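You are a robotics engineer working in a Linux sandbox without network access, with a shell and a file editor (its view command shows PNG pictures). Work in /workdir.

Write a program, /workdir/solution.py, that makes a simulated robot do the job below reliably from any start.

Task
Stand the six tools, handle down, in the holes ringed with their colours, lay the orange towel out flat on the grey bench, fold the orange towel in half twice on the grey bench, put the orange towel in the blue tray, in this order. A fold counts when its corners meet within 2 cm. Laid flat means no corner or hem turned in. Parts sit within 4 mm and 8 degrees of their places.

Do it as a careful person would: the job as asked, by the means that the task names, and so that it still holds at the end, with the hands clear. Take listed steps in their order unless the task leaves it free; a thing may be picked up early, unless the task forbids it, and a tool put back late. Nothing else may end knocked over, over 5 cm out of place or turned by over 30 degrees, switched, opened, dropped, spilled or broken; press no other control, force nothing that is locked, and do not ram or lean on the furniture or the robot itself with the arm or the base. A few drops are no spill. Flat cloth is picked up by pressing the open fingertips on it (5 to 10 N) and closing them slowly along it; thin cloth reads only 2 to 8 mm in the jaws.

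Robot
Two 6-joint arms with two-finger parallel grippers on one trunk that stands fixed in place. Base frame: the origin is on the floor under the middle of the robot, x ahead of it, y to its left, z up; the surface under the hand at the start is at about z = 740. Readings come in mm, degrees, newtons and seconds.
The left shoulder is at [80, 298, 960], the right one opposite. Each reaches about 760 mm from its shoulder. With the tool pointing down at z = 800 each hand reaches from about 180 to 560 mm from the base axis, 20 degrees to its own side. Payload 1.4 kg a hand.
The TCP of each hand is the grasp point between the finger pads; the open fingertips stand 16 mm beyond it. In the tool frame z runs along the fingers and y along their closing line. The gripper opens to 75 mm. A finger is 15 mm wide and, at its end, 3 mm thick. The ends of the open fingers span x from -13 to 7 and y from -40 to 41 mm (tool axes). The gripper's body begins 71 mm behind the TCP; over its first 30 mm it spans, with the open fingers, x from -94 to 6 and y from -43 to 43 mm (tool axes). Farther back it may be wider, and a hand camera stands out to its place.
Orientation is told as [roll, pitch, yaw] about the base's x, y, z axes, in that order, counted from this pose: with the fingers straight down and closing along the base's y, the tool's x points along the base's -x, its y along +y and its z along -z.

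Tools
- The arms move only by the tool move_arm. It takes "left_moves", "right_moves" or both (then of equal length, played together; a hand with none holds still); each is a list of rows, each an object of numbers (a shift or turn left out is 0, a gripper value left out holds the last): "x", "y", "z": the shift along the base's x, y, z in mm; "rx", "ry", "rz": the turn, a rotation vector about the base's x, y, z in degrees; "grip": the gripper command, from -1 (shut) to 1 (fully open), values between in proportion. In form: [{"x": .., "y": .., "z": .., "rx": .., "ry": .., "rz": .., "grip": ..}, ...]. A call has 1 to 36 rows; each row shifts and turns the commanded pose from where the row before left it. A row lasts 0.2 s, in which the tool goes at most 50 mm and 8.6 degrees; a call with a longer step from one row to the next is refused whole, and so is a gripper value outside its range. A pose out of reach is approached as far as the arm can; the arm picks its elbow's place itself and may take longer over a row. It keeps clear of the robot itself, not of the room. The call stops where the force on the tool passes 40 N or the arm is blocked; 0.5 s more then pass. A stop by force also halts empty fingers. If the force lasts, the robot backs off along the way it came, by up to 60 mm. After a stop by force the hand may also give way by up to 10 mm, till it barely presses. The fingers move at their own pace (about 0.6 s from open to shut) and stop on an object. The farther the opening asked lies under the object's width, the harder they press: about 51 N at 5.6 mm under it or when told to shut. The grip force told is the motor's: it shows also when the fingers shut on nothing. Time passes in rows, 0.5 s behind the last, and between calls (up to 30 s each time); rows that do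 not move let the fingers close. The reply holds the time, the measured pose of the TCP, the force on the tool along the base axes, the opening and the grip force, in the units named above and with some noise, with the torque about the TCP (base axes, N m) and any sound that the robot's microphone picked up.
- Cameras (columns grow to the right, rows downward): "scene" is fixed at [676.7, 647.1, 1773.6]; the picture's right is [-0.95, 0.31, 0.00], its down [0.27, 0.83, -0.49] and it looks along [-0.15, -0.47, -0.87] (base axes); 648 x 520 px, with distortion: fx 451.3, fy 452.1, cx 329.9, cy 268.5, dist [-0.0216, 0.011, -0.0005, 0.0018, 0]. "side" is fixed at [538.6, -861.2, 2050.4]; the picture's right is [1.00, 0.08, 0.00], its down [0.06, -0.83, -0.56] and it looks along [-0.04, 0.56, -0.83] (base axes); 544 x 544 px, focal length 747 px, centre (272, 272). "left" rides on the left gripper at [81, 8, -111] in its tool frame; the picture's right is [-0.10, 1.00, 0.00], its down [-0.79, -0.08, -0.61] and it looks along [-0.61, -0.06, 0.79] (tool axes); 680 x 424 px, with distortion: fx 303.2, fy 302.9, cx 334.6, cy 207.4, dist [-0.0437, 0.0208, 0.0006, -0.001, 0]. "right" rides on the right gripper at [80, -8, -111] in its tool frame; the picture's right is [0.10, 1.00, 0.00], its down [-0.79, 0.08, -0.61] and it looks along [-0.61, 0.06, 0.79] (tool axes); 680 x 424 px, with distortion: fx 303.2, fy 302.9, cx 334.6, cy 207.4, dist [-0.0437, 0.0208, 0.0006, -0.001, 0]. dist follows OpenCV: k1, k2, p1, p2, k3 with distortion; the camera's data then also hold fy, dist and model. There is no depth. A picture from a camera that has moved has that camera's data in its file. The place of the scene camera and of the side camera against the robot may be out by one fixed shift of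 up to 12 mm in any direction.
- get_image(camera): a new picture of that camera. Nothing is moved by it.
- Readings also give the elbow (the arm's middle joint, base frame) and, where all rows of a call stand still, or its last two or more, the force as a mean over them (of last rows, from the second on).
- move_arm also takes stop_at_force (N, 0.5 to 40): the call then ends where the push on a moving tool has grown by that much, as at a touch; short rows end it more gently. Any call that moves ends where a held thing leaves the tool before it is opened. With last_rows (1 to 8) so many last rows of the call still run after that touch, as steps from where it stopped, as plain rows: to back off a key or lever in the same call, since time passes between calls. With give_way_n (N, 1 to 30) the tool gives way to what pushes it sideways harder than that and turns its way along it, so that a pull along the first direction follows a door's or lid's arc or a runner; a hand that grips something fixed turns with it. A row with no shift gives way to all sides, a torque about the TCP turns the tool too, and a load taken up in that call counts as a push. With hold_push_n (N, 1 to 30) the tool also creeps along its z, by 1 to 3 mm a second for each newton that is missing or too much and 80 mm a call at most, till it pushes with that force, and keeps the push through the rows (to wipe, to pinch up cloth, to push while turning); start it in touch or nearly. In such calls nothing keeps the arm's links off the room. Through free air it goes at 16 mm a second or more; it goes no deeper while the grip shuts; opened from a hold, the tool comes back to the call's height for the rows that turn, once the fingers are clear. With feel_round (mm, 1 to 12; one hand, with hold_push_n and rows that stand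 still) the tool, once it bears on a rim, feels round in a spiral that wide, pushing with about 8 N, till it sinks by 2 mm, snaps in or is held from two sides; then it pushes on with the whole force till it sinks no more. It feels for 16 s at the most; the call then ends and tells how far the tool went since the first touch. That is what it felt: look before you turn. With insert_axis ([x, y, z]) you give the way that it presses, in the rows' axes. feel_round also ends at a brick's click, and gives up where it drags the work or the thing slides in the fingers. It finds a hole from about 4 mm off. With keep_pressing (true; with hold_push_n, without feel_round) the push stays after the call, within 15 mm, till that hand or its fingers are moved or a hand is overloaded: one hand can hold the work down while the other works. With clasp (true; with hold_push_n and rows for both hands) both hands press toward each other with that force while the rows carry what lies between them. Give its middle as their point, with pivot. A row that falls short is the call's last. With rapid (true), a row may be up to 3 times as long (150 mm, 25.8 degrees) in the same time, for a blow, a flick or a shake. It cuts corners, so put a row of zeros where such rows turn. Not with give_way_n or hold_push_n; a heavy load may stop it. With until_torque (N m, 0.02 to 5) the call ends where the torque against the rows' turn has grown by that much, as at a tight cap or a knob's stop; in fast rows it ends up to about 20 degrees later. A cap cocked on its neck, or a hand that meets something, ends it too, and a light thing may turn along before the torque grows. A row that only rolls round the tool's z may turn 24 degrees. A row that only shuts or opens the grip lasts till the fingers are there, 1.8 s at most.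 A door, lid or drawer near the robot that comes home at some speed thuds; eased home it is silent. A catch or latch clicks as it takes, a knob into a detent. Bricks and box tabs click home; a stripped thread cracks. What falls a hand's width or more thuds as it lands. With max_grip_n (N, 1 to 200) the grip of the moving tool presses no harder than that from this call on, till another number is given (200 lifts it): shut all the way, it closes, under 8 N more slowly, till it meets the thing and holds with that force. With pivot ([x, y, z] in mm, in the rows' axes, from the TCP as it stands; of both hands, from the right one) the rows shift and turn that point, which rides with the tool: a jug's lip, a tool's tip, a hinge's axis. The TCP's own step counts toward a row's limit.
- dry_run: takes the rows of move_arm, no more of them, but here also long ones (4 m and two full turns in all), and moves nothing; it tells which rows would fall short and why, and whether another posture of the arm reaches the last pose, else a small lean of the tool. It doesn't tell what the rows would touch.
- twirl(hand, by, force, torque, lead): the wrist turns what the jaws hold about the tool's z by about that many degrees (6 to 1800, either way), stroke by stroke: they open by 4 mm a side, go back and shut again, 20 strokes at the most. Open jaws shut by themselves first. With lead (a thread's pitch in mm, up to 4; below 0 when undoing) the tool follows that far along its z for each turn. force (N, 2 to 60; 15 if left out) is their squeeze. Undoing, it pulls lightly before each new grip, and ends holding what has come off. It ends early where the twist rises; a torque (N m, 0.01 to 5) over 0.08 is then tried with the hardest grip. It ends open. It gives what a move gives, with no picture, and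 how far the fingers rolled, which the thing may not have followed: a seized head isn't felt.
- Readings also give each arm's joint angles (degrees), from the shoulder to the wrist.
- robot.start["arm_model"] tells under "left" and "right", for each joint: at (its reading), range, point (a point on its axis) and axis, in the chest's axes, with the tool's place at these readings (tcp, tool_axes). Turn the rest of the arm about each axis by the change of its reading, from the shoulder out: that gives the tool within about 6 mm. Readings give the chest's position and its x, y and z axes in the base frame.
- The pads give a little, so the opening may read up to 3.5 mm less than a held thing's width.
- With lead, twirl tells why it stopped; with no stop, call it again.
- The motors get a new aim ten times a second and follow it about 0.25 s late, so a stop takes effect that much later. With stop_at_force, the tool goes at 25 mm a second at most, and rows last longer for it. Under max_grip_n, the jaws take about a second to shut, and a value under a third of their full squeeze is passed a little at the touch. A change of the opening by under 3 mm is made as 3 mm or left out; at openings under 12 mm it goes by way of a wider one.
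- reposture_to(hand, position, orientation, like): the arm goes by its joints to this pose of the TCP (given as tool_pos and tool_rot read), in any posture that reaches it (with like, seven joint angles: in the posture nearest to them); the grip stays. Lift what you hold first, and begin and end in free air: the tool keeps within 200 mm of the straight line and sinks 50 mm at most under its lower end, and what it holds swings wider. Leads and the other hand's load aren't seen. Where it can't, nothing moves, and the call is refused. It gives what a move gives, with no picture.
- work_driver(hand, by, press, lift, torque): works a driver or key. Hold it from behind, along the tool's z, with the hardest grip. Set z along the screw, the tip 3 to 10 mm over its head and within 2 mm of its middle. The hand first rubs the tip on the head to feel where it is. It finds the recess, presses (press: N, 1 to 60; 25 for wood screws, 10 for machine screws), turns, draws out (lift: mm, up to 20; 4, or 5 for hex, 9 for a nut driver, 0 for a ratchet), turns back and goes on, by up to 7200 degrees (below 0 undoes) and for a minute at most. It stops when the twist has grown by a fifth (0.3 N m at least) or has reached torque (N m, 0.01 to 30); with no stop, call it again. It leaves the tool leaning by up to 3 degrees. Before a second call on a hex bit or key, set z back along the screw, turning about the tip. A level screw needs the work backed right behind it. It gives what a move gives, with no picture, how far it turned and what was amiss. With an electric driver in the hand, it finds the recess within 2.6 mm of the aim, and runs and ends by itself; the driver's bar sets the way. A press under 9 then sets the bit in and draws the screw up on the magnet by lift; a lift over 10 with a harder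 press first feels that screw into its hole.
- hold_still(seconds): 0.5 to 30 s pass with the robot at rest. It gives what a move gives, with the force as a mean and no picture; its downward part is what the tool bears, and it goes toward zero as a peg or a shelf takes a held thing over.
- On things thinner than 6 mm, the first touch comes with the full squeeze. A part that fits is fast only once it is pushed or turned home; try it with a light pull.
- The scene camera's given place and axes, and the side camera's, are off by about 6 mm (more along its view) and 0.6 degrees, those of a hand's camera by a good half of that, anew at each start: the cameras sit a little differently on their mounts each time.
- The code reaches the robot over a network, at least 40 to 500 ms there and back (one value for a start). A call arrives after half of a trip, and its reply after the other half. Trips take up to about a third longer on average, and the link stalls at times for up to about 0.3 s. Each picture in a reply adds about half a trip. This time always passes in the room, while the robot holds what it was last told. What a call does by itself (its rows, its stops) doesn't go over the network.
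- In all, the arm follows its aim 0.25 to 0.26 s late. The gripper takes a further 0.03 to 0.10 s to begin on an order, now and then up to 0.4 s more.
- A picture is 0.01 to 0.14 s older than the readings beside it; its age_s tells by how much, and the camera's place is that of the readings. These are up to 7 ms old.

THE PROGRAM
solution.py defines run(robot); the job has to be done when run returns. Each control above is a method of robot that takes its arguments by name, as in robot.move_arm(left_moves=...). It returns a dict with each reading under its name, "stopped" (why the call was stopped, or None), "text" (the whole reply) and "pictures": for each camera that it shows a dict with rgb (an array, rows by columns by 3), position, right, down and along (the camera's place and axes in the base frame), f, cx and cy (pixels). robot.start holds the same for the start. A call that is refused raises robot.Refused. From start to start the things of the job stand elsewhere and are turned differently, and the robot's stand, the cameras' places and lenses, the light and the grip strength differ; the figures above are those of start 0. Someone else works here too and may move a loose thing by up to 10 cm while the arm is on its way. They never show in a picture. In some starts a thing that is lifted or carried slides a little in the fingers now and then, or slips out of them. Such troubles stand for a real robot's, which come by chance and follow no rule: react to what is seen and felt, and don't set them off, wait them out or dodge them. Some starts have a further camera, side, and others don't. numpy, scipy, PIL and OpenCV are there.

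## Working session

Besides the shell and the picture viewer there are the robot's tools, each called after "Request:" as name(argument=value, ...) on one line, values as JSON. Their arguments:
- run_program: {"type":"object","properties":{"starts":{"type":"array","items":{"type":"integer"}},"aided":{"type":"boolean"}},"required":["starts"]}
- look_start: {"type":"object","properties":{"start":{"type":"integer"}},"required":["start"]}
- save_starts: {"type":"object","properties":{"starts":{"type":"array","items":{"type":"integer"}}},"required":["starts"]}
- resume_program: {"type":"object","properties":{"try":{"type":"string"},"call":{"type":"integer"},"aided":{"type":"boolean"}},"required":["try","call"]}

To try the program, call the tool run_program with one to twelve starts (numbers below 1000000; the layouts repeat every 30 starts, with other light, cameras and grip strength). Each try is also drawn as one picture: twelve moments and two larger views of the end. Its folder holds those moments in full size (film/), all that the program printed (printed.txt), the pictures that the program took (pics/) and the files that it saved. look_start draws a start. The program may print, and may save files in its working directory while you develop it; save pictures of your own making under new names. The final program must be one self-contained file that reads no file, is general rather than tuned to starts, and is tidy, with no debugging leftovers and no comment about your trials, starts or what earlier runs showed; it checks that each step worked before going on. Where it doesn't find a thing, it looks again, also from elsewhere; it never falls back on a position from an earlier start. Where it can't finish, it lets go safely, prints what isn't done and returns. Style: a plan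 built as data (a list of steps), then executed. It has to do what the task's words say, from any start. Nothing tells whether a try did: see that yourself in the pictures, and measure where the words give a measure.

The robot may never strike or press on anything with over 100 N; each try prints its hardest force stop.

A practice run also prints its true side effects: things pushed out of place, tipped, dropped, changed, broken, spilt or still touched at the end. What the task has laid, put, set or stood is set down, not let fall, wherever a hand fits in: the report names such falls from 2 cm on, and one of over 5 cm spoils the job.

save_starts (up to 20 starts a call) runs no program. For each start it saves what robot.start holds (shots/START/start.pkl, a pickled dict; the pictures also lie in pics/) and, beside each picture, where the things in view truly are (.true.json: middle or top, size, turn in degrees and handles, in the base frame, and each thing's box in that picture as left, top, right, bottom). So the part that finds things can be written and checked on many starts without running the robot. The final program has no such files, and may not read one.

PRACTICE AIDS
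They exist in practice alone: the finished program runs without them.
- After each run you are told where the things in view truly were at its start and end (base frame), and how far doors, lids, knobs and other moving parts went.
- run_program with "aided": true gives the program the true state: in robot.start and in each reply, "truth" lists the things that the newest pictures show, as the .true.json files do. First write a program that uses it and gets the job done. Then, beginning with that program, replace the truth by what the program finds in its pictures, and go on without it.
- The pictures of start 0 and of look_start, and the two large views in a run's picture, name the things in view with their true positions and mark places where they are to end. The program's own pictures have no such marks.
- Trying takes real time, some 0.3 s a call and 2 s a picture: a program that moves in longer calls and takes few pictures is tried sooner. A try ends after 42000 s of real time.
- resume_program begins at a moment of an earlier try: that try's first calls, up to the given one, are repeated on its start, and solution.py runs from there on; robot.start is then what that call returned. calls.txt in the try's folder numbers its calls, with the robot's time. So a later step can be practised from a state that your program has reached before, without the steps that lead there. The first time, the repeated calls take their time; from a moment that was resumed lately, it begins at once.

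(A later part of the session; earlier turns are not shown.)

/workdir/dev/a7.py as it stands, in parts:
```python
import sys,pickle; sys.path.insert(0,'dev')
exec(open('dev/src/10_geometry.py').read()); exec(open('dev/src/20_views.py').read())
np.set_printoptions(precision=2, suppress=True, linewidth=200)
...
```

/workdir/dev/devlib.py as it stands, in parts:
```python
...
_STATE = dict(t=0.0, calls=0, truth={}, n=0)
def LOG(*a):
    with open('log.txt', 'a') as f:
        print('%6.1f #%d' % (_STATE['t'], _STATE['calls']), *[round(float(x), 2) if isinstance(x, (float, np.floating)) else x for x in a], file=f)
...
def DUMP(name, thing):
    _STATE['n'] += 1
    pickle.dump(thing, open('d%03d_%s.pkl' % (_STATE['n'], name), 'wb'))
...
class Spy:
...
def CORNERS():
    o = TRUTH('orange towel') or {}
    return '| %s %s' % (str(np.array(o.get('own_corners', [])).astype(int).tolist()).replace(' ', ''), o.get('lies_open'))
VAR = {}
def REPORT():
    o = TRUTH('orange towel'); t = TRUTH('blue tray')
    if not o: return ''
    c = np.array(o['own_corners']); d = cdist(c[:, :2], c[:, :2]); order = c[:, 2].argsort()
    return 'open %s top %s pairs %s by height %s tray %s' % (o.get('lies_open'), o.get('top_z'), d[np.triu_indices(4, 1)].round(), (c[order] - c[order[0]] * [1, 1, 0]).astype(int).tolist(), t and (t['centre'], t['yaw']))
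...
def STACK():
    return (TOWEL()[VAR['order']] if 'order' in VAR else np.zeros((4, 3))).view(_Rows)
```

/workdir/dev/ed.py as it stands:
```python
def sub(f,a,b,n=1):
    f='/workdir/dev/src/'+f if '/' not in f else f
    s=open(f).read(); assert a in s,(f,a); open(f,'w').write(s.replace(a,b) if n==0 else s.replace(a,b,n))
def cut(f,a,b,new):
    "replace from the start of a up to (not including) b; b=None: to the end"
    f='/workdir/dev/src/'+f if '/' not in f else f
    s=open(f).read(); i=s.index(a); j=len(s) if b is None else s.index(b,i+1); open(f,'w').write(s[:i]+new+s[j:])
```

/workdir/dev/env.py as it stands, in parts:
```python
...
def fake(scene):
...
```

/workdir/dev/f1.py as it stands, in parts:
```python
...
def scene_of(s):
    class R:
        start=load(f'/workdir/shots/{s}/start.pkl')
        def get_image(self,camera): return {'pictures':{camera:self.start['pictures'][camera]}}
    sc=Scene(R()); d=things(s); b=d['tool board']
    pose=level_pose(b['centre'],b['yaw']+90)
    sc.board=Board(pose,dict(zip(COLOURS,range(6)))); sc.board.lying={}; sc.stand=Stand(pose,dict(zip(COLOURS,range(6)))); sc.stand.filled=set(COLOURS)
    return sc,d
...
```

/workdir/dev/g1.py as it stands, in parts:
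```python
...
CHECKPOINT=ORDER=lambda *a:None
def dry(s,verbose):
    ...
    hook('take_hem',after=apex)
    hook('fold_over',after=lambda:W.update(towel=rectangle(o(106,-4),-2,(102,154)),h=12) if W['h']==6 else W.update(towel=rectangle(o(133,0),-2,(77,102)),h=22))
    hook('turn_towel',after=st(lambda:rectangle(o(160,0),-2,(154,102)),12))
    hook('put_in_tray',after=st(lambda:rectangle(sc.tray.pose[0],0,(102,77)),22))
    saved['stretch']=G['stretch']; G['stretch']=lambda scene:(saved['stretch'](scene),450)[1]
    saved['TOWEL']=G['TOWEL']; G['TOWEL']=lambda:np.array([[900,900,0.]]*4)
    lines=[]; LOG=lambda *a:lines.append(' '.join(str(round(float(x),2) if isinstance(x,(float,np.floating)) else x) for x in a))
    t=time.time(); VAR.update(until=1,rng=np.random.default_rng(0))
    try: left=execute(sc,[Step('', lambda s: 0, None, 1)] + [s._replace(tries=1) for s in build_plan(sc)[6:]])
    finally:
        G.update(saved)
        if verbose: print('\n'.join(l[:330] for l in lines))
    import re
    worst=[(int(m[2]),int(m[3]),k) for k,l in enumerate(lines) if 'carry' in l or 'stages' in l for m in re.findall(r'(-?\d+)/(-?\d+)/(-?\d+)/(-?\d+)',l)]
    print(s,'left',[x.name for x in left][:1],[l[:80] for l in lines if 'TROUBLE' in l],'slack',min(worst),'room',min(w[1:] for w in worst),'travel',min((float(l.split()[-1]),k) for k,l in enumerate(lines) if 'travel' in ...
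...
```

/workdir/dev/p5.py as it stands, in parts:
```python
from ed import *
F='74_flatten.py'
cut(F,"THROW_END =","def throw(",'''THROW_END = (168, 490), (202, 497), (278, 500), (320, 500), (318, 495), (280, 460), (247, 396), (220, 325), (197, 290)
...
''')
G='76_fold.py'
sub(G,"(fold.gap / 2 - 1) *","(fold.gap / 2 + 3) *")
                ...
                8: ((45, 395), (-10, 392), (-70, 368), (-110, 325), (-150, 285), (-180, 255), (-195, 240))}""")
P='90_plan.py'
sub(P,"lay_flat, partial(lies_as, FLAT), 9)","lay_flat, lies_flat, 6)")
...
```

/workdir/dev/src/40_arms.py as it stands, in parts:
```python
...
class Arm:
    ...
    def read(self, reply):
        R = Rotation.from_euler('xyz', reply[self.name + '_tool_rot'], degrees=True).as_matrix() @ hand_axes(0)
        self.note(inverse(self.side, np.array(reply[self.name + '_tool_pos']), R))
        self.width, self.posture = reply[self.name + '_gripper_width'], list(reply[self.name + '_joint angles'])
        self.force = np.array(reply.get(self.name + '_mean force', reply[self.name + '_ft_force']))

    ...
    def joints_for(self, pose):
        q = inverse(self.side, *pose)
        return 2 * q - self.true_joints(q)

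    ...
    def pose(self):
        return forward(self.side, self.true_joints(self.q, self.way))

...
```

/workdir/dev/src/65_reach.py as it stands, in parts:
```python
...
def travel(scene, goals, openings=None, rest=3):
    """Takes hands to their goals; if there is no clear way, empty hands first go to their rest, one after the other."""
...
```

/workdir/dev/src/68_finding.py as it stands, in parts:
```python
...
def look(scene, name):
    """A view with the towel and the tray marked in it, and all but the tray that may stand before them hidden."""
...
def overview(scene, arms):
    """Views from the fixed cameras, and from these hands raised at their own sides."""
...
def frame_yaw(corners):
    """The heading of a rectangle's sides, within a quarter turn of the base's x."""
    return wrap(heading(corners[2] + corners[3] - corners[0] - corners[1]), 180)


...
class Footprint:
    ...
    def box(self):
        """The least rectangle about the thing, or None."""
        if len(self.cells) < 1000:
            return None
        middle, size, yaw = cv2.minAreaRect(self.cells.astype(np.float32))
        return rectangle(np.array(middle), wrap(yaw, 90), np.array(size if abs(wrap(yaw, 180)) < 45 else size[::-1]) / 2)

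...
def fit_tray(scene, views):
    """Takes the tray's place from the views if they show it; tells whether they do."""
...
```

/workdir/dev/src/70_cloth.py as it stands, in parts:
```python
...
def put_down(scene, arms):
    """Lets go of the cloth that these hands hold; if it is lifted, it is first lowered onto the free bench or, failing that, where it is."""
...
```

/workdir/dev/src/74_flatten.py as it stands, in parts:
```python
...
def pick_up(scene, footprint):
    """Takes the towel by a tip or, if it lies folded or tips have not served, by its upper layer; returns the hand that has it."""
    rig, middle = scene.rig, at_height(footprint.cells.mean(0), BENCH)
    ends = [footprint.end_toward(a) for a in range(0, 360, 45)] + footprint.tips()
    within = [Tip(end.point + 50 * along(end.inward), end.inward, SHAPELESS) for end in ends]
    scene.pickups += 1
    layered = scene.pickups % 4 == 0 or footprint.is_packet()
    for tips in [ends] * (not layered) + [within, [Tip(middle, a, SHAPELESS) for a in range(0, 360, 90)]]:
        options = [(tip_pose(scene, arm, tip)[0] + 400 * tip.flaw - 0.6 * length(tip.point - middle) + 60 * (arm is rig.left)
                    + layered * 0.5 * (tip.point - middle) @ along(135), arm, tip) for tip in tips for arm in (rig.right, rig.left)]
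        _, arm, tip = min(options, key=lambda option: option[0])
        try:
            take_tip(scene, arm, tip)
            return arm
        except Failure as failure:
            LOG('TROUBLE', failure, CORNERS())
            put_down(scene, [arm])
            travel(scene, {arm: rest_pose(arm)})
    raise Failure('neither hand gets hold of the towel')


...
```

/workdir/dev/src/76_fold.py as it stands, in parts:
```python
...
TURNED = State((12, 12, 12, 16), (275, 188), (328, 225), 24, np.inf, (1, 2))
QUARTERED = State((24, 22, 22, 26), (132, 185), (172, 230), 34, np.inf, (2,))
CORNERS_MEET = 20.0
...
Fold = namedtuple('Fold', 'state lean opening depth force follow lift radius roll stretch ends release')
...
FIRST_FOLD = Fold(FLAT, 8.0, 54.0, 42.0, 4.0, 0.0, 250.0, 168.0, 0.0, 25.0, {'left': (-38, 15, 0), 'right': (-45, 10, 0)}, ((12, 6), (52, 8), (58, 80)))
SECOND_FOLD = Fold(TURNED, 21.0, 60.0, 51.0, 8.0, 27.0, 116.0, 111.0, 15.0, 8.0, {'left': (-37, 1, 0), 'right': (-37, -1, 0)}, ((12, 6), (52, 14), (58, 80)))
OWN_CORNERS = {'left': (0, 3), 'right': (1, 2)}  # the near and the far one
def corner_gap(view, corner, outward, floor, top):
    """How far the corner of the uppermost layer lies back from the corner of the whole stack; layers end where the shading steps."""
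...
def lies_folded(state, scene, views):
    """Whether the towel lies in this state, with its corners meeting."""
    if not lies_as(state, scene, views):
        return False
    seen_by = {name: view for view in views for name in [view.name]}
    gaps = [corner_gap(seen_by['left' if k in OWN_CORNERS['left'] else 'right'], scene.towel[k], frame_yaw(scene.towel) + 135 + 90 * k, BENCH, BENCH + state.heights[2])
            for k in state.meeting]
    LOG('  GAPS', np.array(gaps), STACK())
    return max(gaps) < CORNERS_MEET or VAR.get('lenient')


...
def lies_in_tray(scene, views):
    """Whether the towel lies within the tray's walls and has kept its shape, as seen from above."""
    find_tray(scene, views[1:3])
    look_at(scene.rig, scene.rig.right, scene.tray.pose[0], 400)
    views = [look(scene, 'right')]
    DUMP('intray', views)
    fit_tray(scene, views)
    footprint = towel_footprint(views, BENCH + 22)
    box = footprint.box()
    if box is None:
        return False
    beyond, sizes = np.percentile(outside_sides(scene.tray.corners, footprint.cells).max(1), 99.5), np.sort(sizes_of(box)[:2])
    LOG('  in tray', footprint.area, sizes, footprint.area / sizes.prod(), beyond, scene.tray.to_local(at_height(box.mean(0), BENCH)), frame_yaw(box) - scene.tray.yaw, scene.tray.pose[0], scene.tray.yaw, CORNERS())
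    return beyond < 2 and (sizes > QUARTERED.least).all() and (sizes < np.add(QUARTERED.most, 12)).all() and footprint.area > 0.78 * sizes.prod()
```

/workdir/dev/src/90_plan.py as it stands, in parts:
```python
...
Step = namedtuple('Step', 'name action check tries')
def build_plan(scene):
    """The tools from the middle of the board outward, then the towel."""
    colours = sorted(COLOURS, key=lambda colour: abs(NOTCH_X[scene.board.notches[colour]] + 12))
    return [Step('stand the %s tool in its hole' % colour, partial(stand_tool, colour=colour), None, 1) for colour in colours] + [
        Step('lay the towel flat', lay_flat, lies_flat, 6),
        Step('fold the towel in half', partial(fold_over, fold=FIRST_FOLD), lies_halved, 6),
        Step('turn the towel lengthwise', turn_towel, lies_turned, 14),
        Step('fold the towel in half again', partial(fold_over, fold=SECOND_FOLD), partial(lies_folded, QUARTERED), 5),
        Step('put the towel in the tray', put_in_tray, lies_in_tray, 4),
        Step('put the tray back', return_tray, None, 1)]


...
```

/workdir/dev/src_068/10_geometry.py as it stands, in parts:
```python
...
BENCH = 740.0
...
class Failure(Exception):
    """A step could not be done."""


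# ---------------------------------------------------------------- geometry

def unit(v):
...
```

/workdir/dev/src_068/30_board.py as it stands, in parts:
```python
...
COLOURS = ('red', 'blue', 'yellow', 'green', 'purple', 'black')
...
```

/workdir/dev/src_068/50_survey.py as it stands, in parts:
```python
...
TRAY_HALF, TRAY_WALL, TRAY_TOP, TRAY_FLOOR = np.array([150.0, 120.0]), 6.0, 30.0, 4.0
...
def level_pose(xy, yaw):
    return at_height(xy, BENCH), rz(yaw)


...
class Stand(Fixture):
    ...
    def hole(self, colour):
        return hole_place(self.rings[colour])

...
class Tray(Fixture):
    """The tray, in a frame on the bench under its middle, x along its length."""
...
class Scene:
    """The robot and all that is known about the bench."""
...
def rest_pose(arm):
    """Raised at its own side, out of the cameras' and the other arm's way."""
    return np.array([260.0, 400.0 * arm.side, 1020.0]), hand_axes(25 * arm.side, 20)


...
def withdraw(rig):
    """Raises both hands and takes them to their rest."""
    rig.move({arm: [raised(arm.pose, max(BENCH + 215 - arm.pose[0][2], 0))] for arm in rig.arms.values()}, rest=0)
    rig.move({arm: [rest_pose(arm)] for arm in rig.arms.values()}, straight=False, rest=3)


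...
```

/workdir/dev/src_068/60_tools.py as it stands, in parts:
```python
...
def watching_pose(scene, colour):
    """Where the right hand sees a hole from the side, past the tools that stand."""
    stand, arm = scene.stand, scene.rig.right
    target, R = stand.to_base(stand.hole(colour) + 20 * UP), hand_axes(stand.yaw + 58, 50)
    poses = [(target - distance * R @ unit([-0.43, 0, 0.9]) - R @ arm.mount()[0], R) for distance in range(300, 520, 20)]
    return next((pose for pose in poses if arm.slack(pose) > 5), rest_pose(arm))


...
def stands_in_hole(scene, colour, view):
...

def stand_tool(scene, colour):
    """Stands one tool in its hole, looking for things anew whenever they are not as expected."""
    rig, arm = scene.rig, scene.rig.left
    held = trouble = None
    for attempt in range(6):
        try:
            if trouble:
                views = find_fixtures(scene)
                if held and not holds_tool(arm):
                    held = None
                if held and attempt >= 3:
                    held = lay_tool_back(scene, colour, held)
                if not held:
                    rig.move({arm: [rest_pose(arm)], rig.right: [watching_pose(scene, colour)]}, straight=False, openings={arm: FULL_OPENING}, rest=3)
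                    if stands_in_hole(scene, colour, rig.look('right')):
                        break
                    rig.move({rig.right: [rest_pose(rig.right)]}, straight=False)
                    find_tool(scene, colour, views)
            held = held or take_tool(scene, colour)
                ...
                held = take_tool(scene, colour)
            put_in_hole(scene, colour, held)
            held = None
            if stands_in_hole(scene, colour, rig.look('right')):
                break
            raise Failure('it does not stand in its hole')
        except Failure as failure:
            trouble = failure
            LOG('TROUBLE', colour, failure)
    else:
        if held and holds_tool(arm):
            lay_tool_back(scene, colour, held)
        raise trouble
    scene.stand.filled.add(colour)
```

View /workdir/dev/m.png

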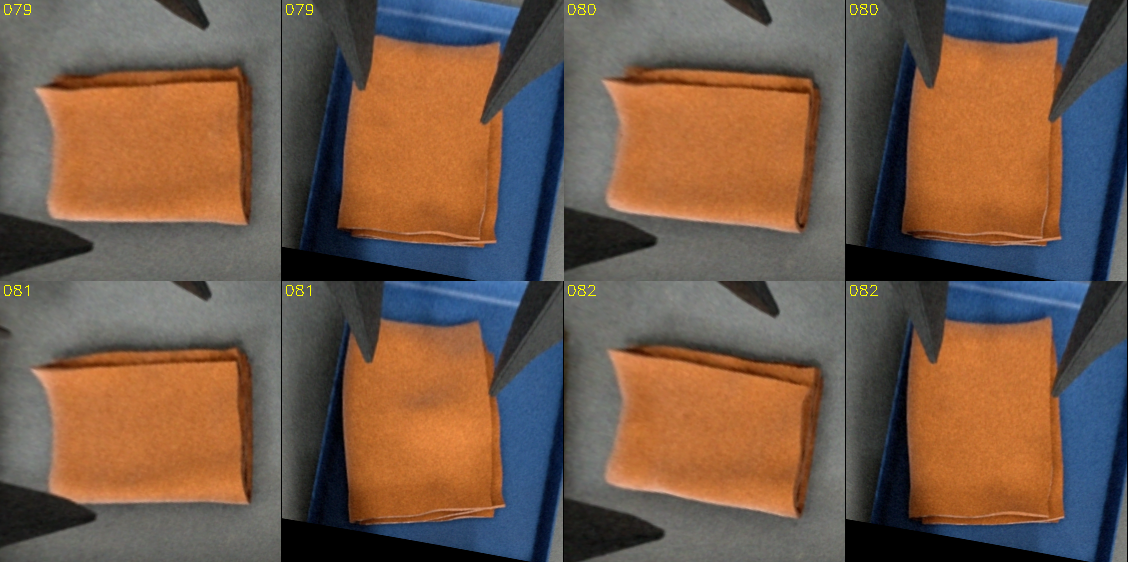

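```bash
cd /workdir/dev; cat > /tmp/e.py <<'E'
from ed import *
sub('76_fold.py',"Fold(TURNED, 21.0, 60.0, 51.0, 8.0, 27.0, 116.0, 111.0, 15.0, 8.0, {'left': (-37, 1, 0), 'right': (-37, -1, 0)}, ((12, 6), (52, 14), (58, 80)))",
    "Fold(TURNED, 21.0, 62.0, 53.0, 8.0, 28.0, 116.0, 111.0, 15.0, 8.0, {'left': (-37, -3, 0), 'right': (-38, -5, 0)}, ((22, 0), (26, 14), (62, 14), (66, 80)))")
sub('76_fold.py',"(132, 185), (172, 230)","(132, 178), (172, 230)")
sub('76_fold.py',"    return beyond < 2 and","""    LOG('  TRAY GAP', corner_gap(views[0], box[1], frame_yaw(box) - 135, BENCH + TRAY_FLOOR, BENCH + 32), STACK())
    return beyond < 2 and""")
sub('60_tools.py','''def stand_tool(scene, colour):''','''def stand_tool(scene, colour, trouble=None):''')
sub('60_tools.py','''    held = trouble = None
''','''    held = None
''')
sub('60_tools.py','''    scene.stand.filled.add(colour)
''','''    scene.stand.filled.add(colour)


def check_tools(scene):
    """Looks whether all tools still stand, and sees to those that do not seem to."""
    rig, stand = scene.rig, scene.stand
    middle = min(COLOURS, key=lambda colour: abs(stand.hole(colour)[1]))
    travel(scene, {rig.left: rest_pose(rig.left), rig.right: watching_pose(scene, middle)})
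    view = rig.look('right')
    for colour in [colour for colour in COLOURS if not stands_in_hole(scene, colour, view)]:
        stand.filled.discard(colour)
        stand_tool(scene, colour, Failure('it does not stand any more'))
''')
cut('90_plan.py',"        Step('lay the towel flat'",None,'''        Step('lay the towel flat', lay_flat, lies_flat, 12),
        Step('fold the towel in half', partial(fold_over, fold=FIRST_FOLD), lies_halved, 12),
        Step('turn the towel lengthwise', turn_towel, lies_turned, 24),
        Step('fold the towel in half again', partial(fold_over, fold=SECOND_FOLD), partial(lies_folded, QUARTERED), 9),
        Step('put the towel in the tray', put_in_tray, lies_in_tray, 5),
        Step('put the tray back', return_tray, None, 2),
        Step('see that all tools stand', check_tools, None, 2)]


def attempt(name, action, *arguments):
    """The result of an action, True if it has none, or False if it fails."""
    try:
        result = action(*arguments)
    except TROUBLES as trouble:
        print('Could not %s: %s.' % (name, trouble))
        LOG('TROUBLE', trouble, CORNERS(), '' if isinstance(trouble, Failure) else traceback.format_exc())
        return False
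    return True if result is None else result


def inspect(scene):
    """Frees both hands and returns fresh views of the bench."""
    arms = list(scene.rig.arms.values())
    put_down(scene, arms)
    views = overview(scene, arms)
    DUMP('after', views)
    fit_tray(scene, views[1:3])
    return views


def execute(scene, plan):
    """Works through the plan, going back as far as a failed step has undone earlier ones; returns the steps left undone."""
    used, k, missed = dict.fromkeys(plan, 0), 0, 0
    while k < len(plan) and used[plan[k]] < plan[k].tries:
        step = plan[k]
        used[step] += 1
        LOG('STEP', step.name)
        worked = attempt(step.name, step.action, scene)
        if not step.check:
            k += worked
            CHECKPOINT(step.name, scene)
            continue
        views = attempt('look at the bench', inspect, scene)
        if not views:
            withdraw(scene.rig)
            views = attempt('look at the bench', inspect, scene)
        if not views:
            break
        if worked and attempt('check the towel', step.check, scene, views):
            LOG('DONE', step.name, REPORT(), STACK())
            CHECKPOINT(step.name, scene)
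            k, missed = k + 1, 0
        else:
            LOG('NOT DONE', step.name, REPORT(), STACK())
            CHECKPOINT('not ' + step.name, scene)
            if _STATE['t'] > VAR.get('until', 1e9): return plan[k:]
            missed += 1
            while plan[k - 1].check and not (missed < 4 and attempt('check the towel', plan[k - 1].check, scene, views)):
                k -= 1
    return plan[k:]


def run(robot):
    robot = Spy(robot); VAR.update(MAIN_VAR)
    scene = Scene(robot)
    if attempt('find the tools', survey, scene):
        CHECKPOINT('surveyed', scene)
        undone = [step.name for step in execute(scene, build_plan(scene))]
    else:
        undone = ['the whole job']
    attempt('take the hands clear', withdraw, scene.rig)
    LOG('LEFT', undone, REPORT())
    print('Not done: %s.' % '; '.join(undone) if undone else 'All done.')
''')
sub('10_geometry.py','''    """A step could not be done."""
''','''    """A step could not be done."""


TROUBLES = Failure, ValueError  # the fits raise the second where pictures give them too little to go on
''')
sub('60_tools.py',"except Failure as failure:","except TROUBLES as failure:")
sub('74_flatten.py',"""        except Failure as failure:
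            print('Taking""","""        except TROUBLES as failure:
            print('Taking""")
sub('74_flatten.py',"LOG('TROUBLE', failure, CORNERS())\n            put_down(scene, arms)","LOG('TROUBLE', failure, CORNERS(), '' if isinstance(failure, Failure) else traceback.format_exc())\n            put_down(scene, arms)")
sub('60_tools.py',"LOG('TROUBLE', colour, failure)","LOG('TROUBLE', colour, failure, '' if isinstance(failure, Failure) else traceback.format_exc())")
sub('76_fold.py',"    seen_by = {name: view for view in views for name in [view.name]}","    seen_by = {view.name: view for view in views}")
E
PYTHONPATH=. python3 /tmp/e.py; echo "MAIN_VAR = dict(until=1000)" > full.py; sed -i 's/build_plan(sc)\[6:\]\]/build_plan(sc)[6:-1]]/' g1.py; python3 g1.py 0 1 2>&1 | tail -5
cat > u5.py <<'E'
exec(open('/workdir/dev/f1.py').read().split("if __name__")[0])
for s in range(20):
    sc,d=scene_of(s); fake(sc); rig=sc.rig; tr=d['blue tray']; sc.tray=Tray(level_pose(tr.get('centre',tr.get('top')),tr['yaw']+90))
    for a in rig.arms.values(): a.q=a.joints_for(rest_pose(a)); a.aim=a.q.copy()
    out=[]; LOG=lambda *a:out.append(a)
    middle = min(COLOURS, key=lambda colour: abs(sc.stand.hole(colour)[1]))
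    travel(sc, {rig.left: rest_pose(rig.left), rig.right: watching_pose(sc, middle)})
    print(s,rig.right.pose[0].round(),[round(float(x)) for x in out[-1][1:]],end=' | ')
E
python3 u5.py; cd ..; rm -rf dev/src_083; cp -r dev/src dev/src_083; dev/build.sh dev/full.py
```

```text
                           ~~~^^^^^^^^^^^^^^^^^^^^^^^^^
  File "/workdir/dev/g1.py", line 50, in dry
    print(s,'left',[x.name for x in left][:1],[l[:80] for l in lines if 'TROUBLE' in l],'slack',min(worst),'room',min(w[1:] for w in worst),'travel',min((float(l.split()[-1]),k) for k,l in enumerate(lines) if 'travel' in l),round(time.time()-t))
                                                                                                ~~~^^^^^^^
ValueError: min() iterable argument is empty
0 [549. 118. 876.] [70, 0, 53, 71] | 1 [517.  82. 877.] [70, 0, 52, 70] | 2 [438. 110. 877.] [70, 0, 52, 70] | 3 [420. 102. 876.] [70, 0, 53, 71] | 4 [517. 166. 887.] [70, 0, 91, 109] | 5 [406. 100. 877.] [70, 0, 52, 70] | 6 [500. 166. 878.] [70, 0, 51, 69] | 7 [513. 137. 875.] [70, 0, 53, 71] | 8 [431.  98. 877.] [70, 0, 52, 70] | 9 [575.  47. 901.] [70, 0, 100, 118] | 10 [478. 199. 876.] [70, 0, 54, 72] | 11 [484. 114. 876.] [70, 0, 53, 71] | 12 [447. 115. 877.] [70, 0, 52, 70] | 13 [442. 156. 876.] [70, 0, 53, 71] | 14 [456. 135. 877.] [70, 0, 52, 70] | 15 [458. 160. 876.] [70, 0, 53, 71] | 16 [542. 124. 877.] [70, 0, 52, 70] | 17 [404. 109. 877.] [70, 0, 52, 70] | 18 [468.  91. 877.] [70, 0, 52, 70] | 19 [580. 104. 877.] [70, 0, 50, 68] | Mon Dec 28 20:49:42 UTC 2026
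```

```bash
cd /workdir/dev; sed -i "s/ or VAR.get('lenient')//" src/76_fold.py; sed -i 's/lambda s: 0/lambda s: None/' g1.py; python3 g1.py 0 1 2>&1 | tail -5; cd ..; rm -rf dev/src_083; cp -r dev/src dev/src_083; dev/build.sh dev/full.py
```

```text
1 left [] [] slack (7, 166, 41) room (8, 188) travel (14.33, 100) 39
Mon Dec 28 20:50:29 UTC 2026
```

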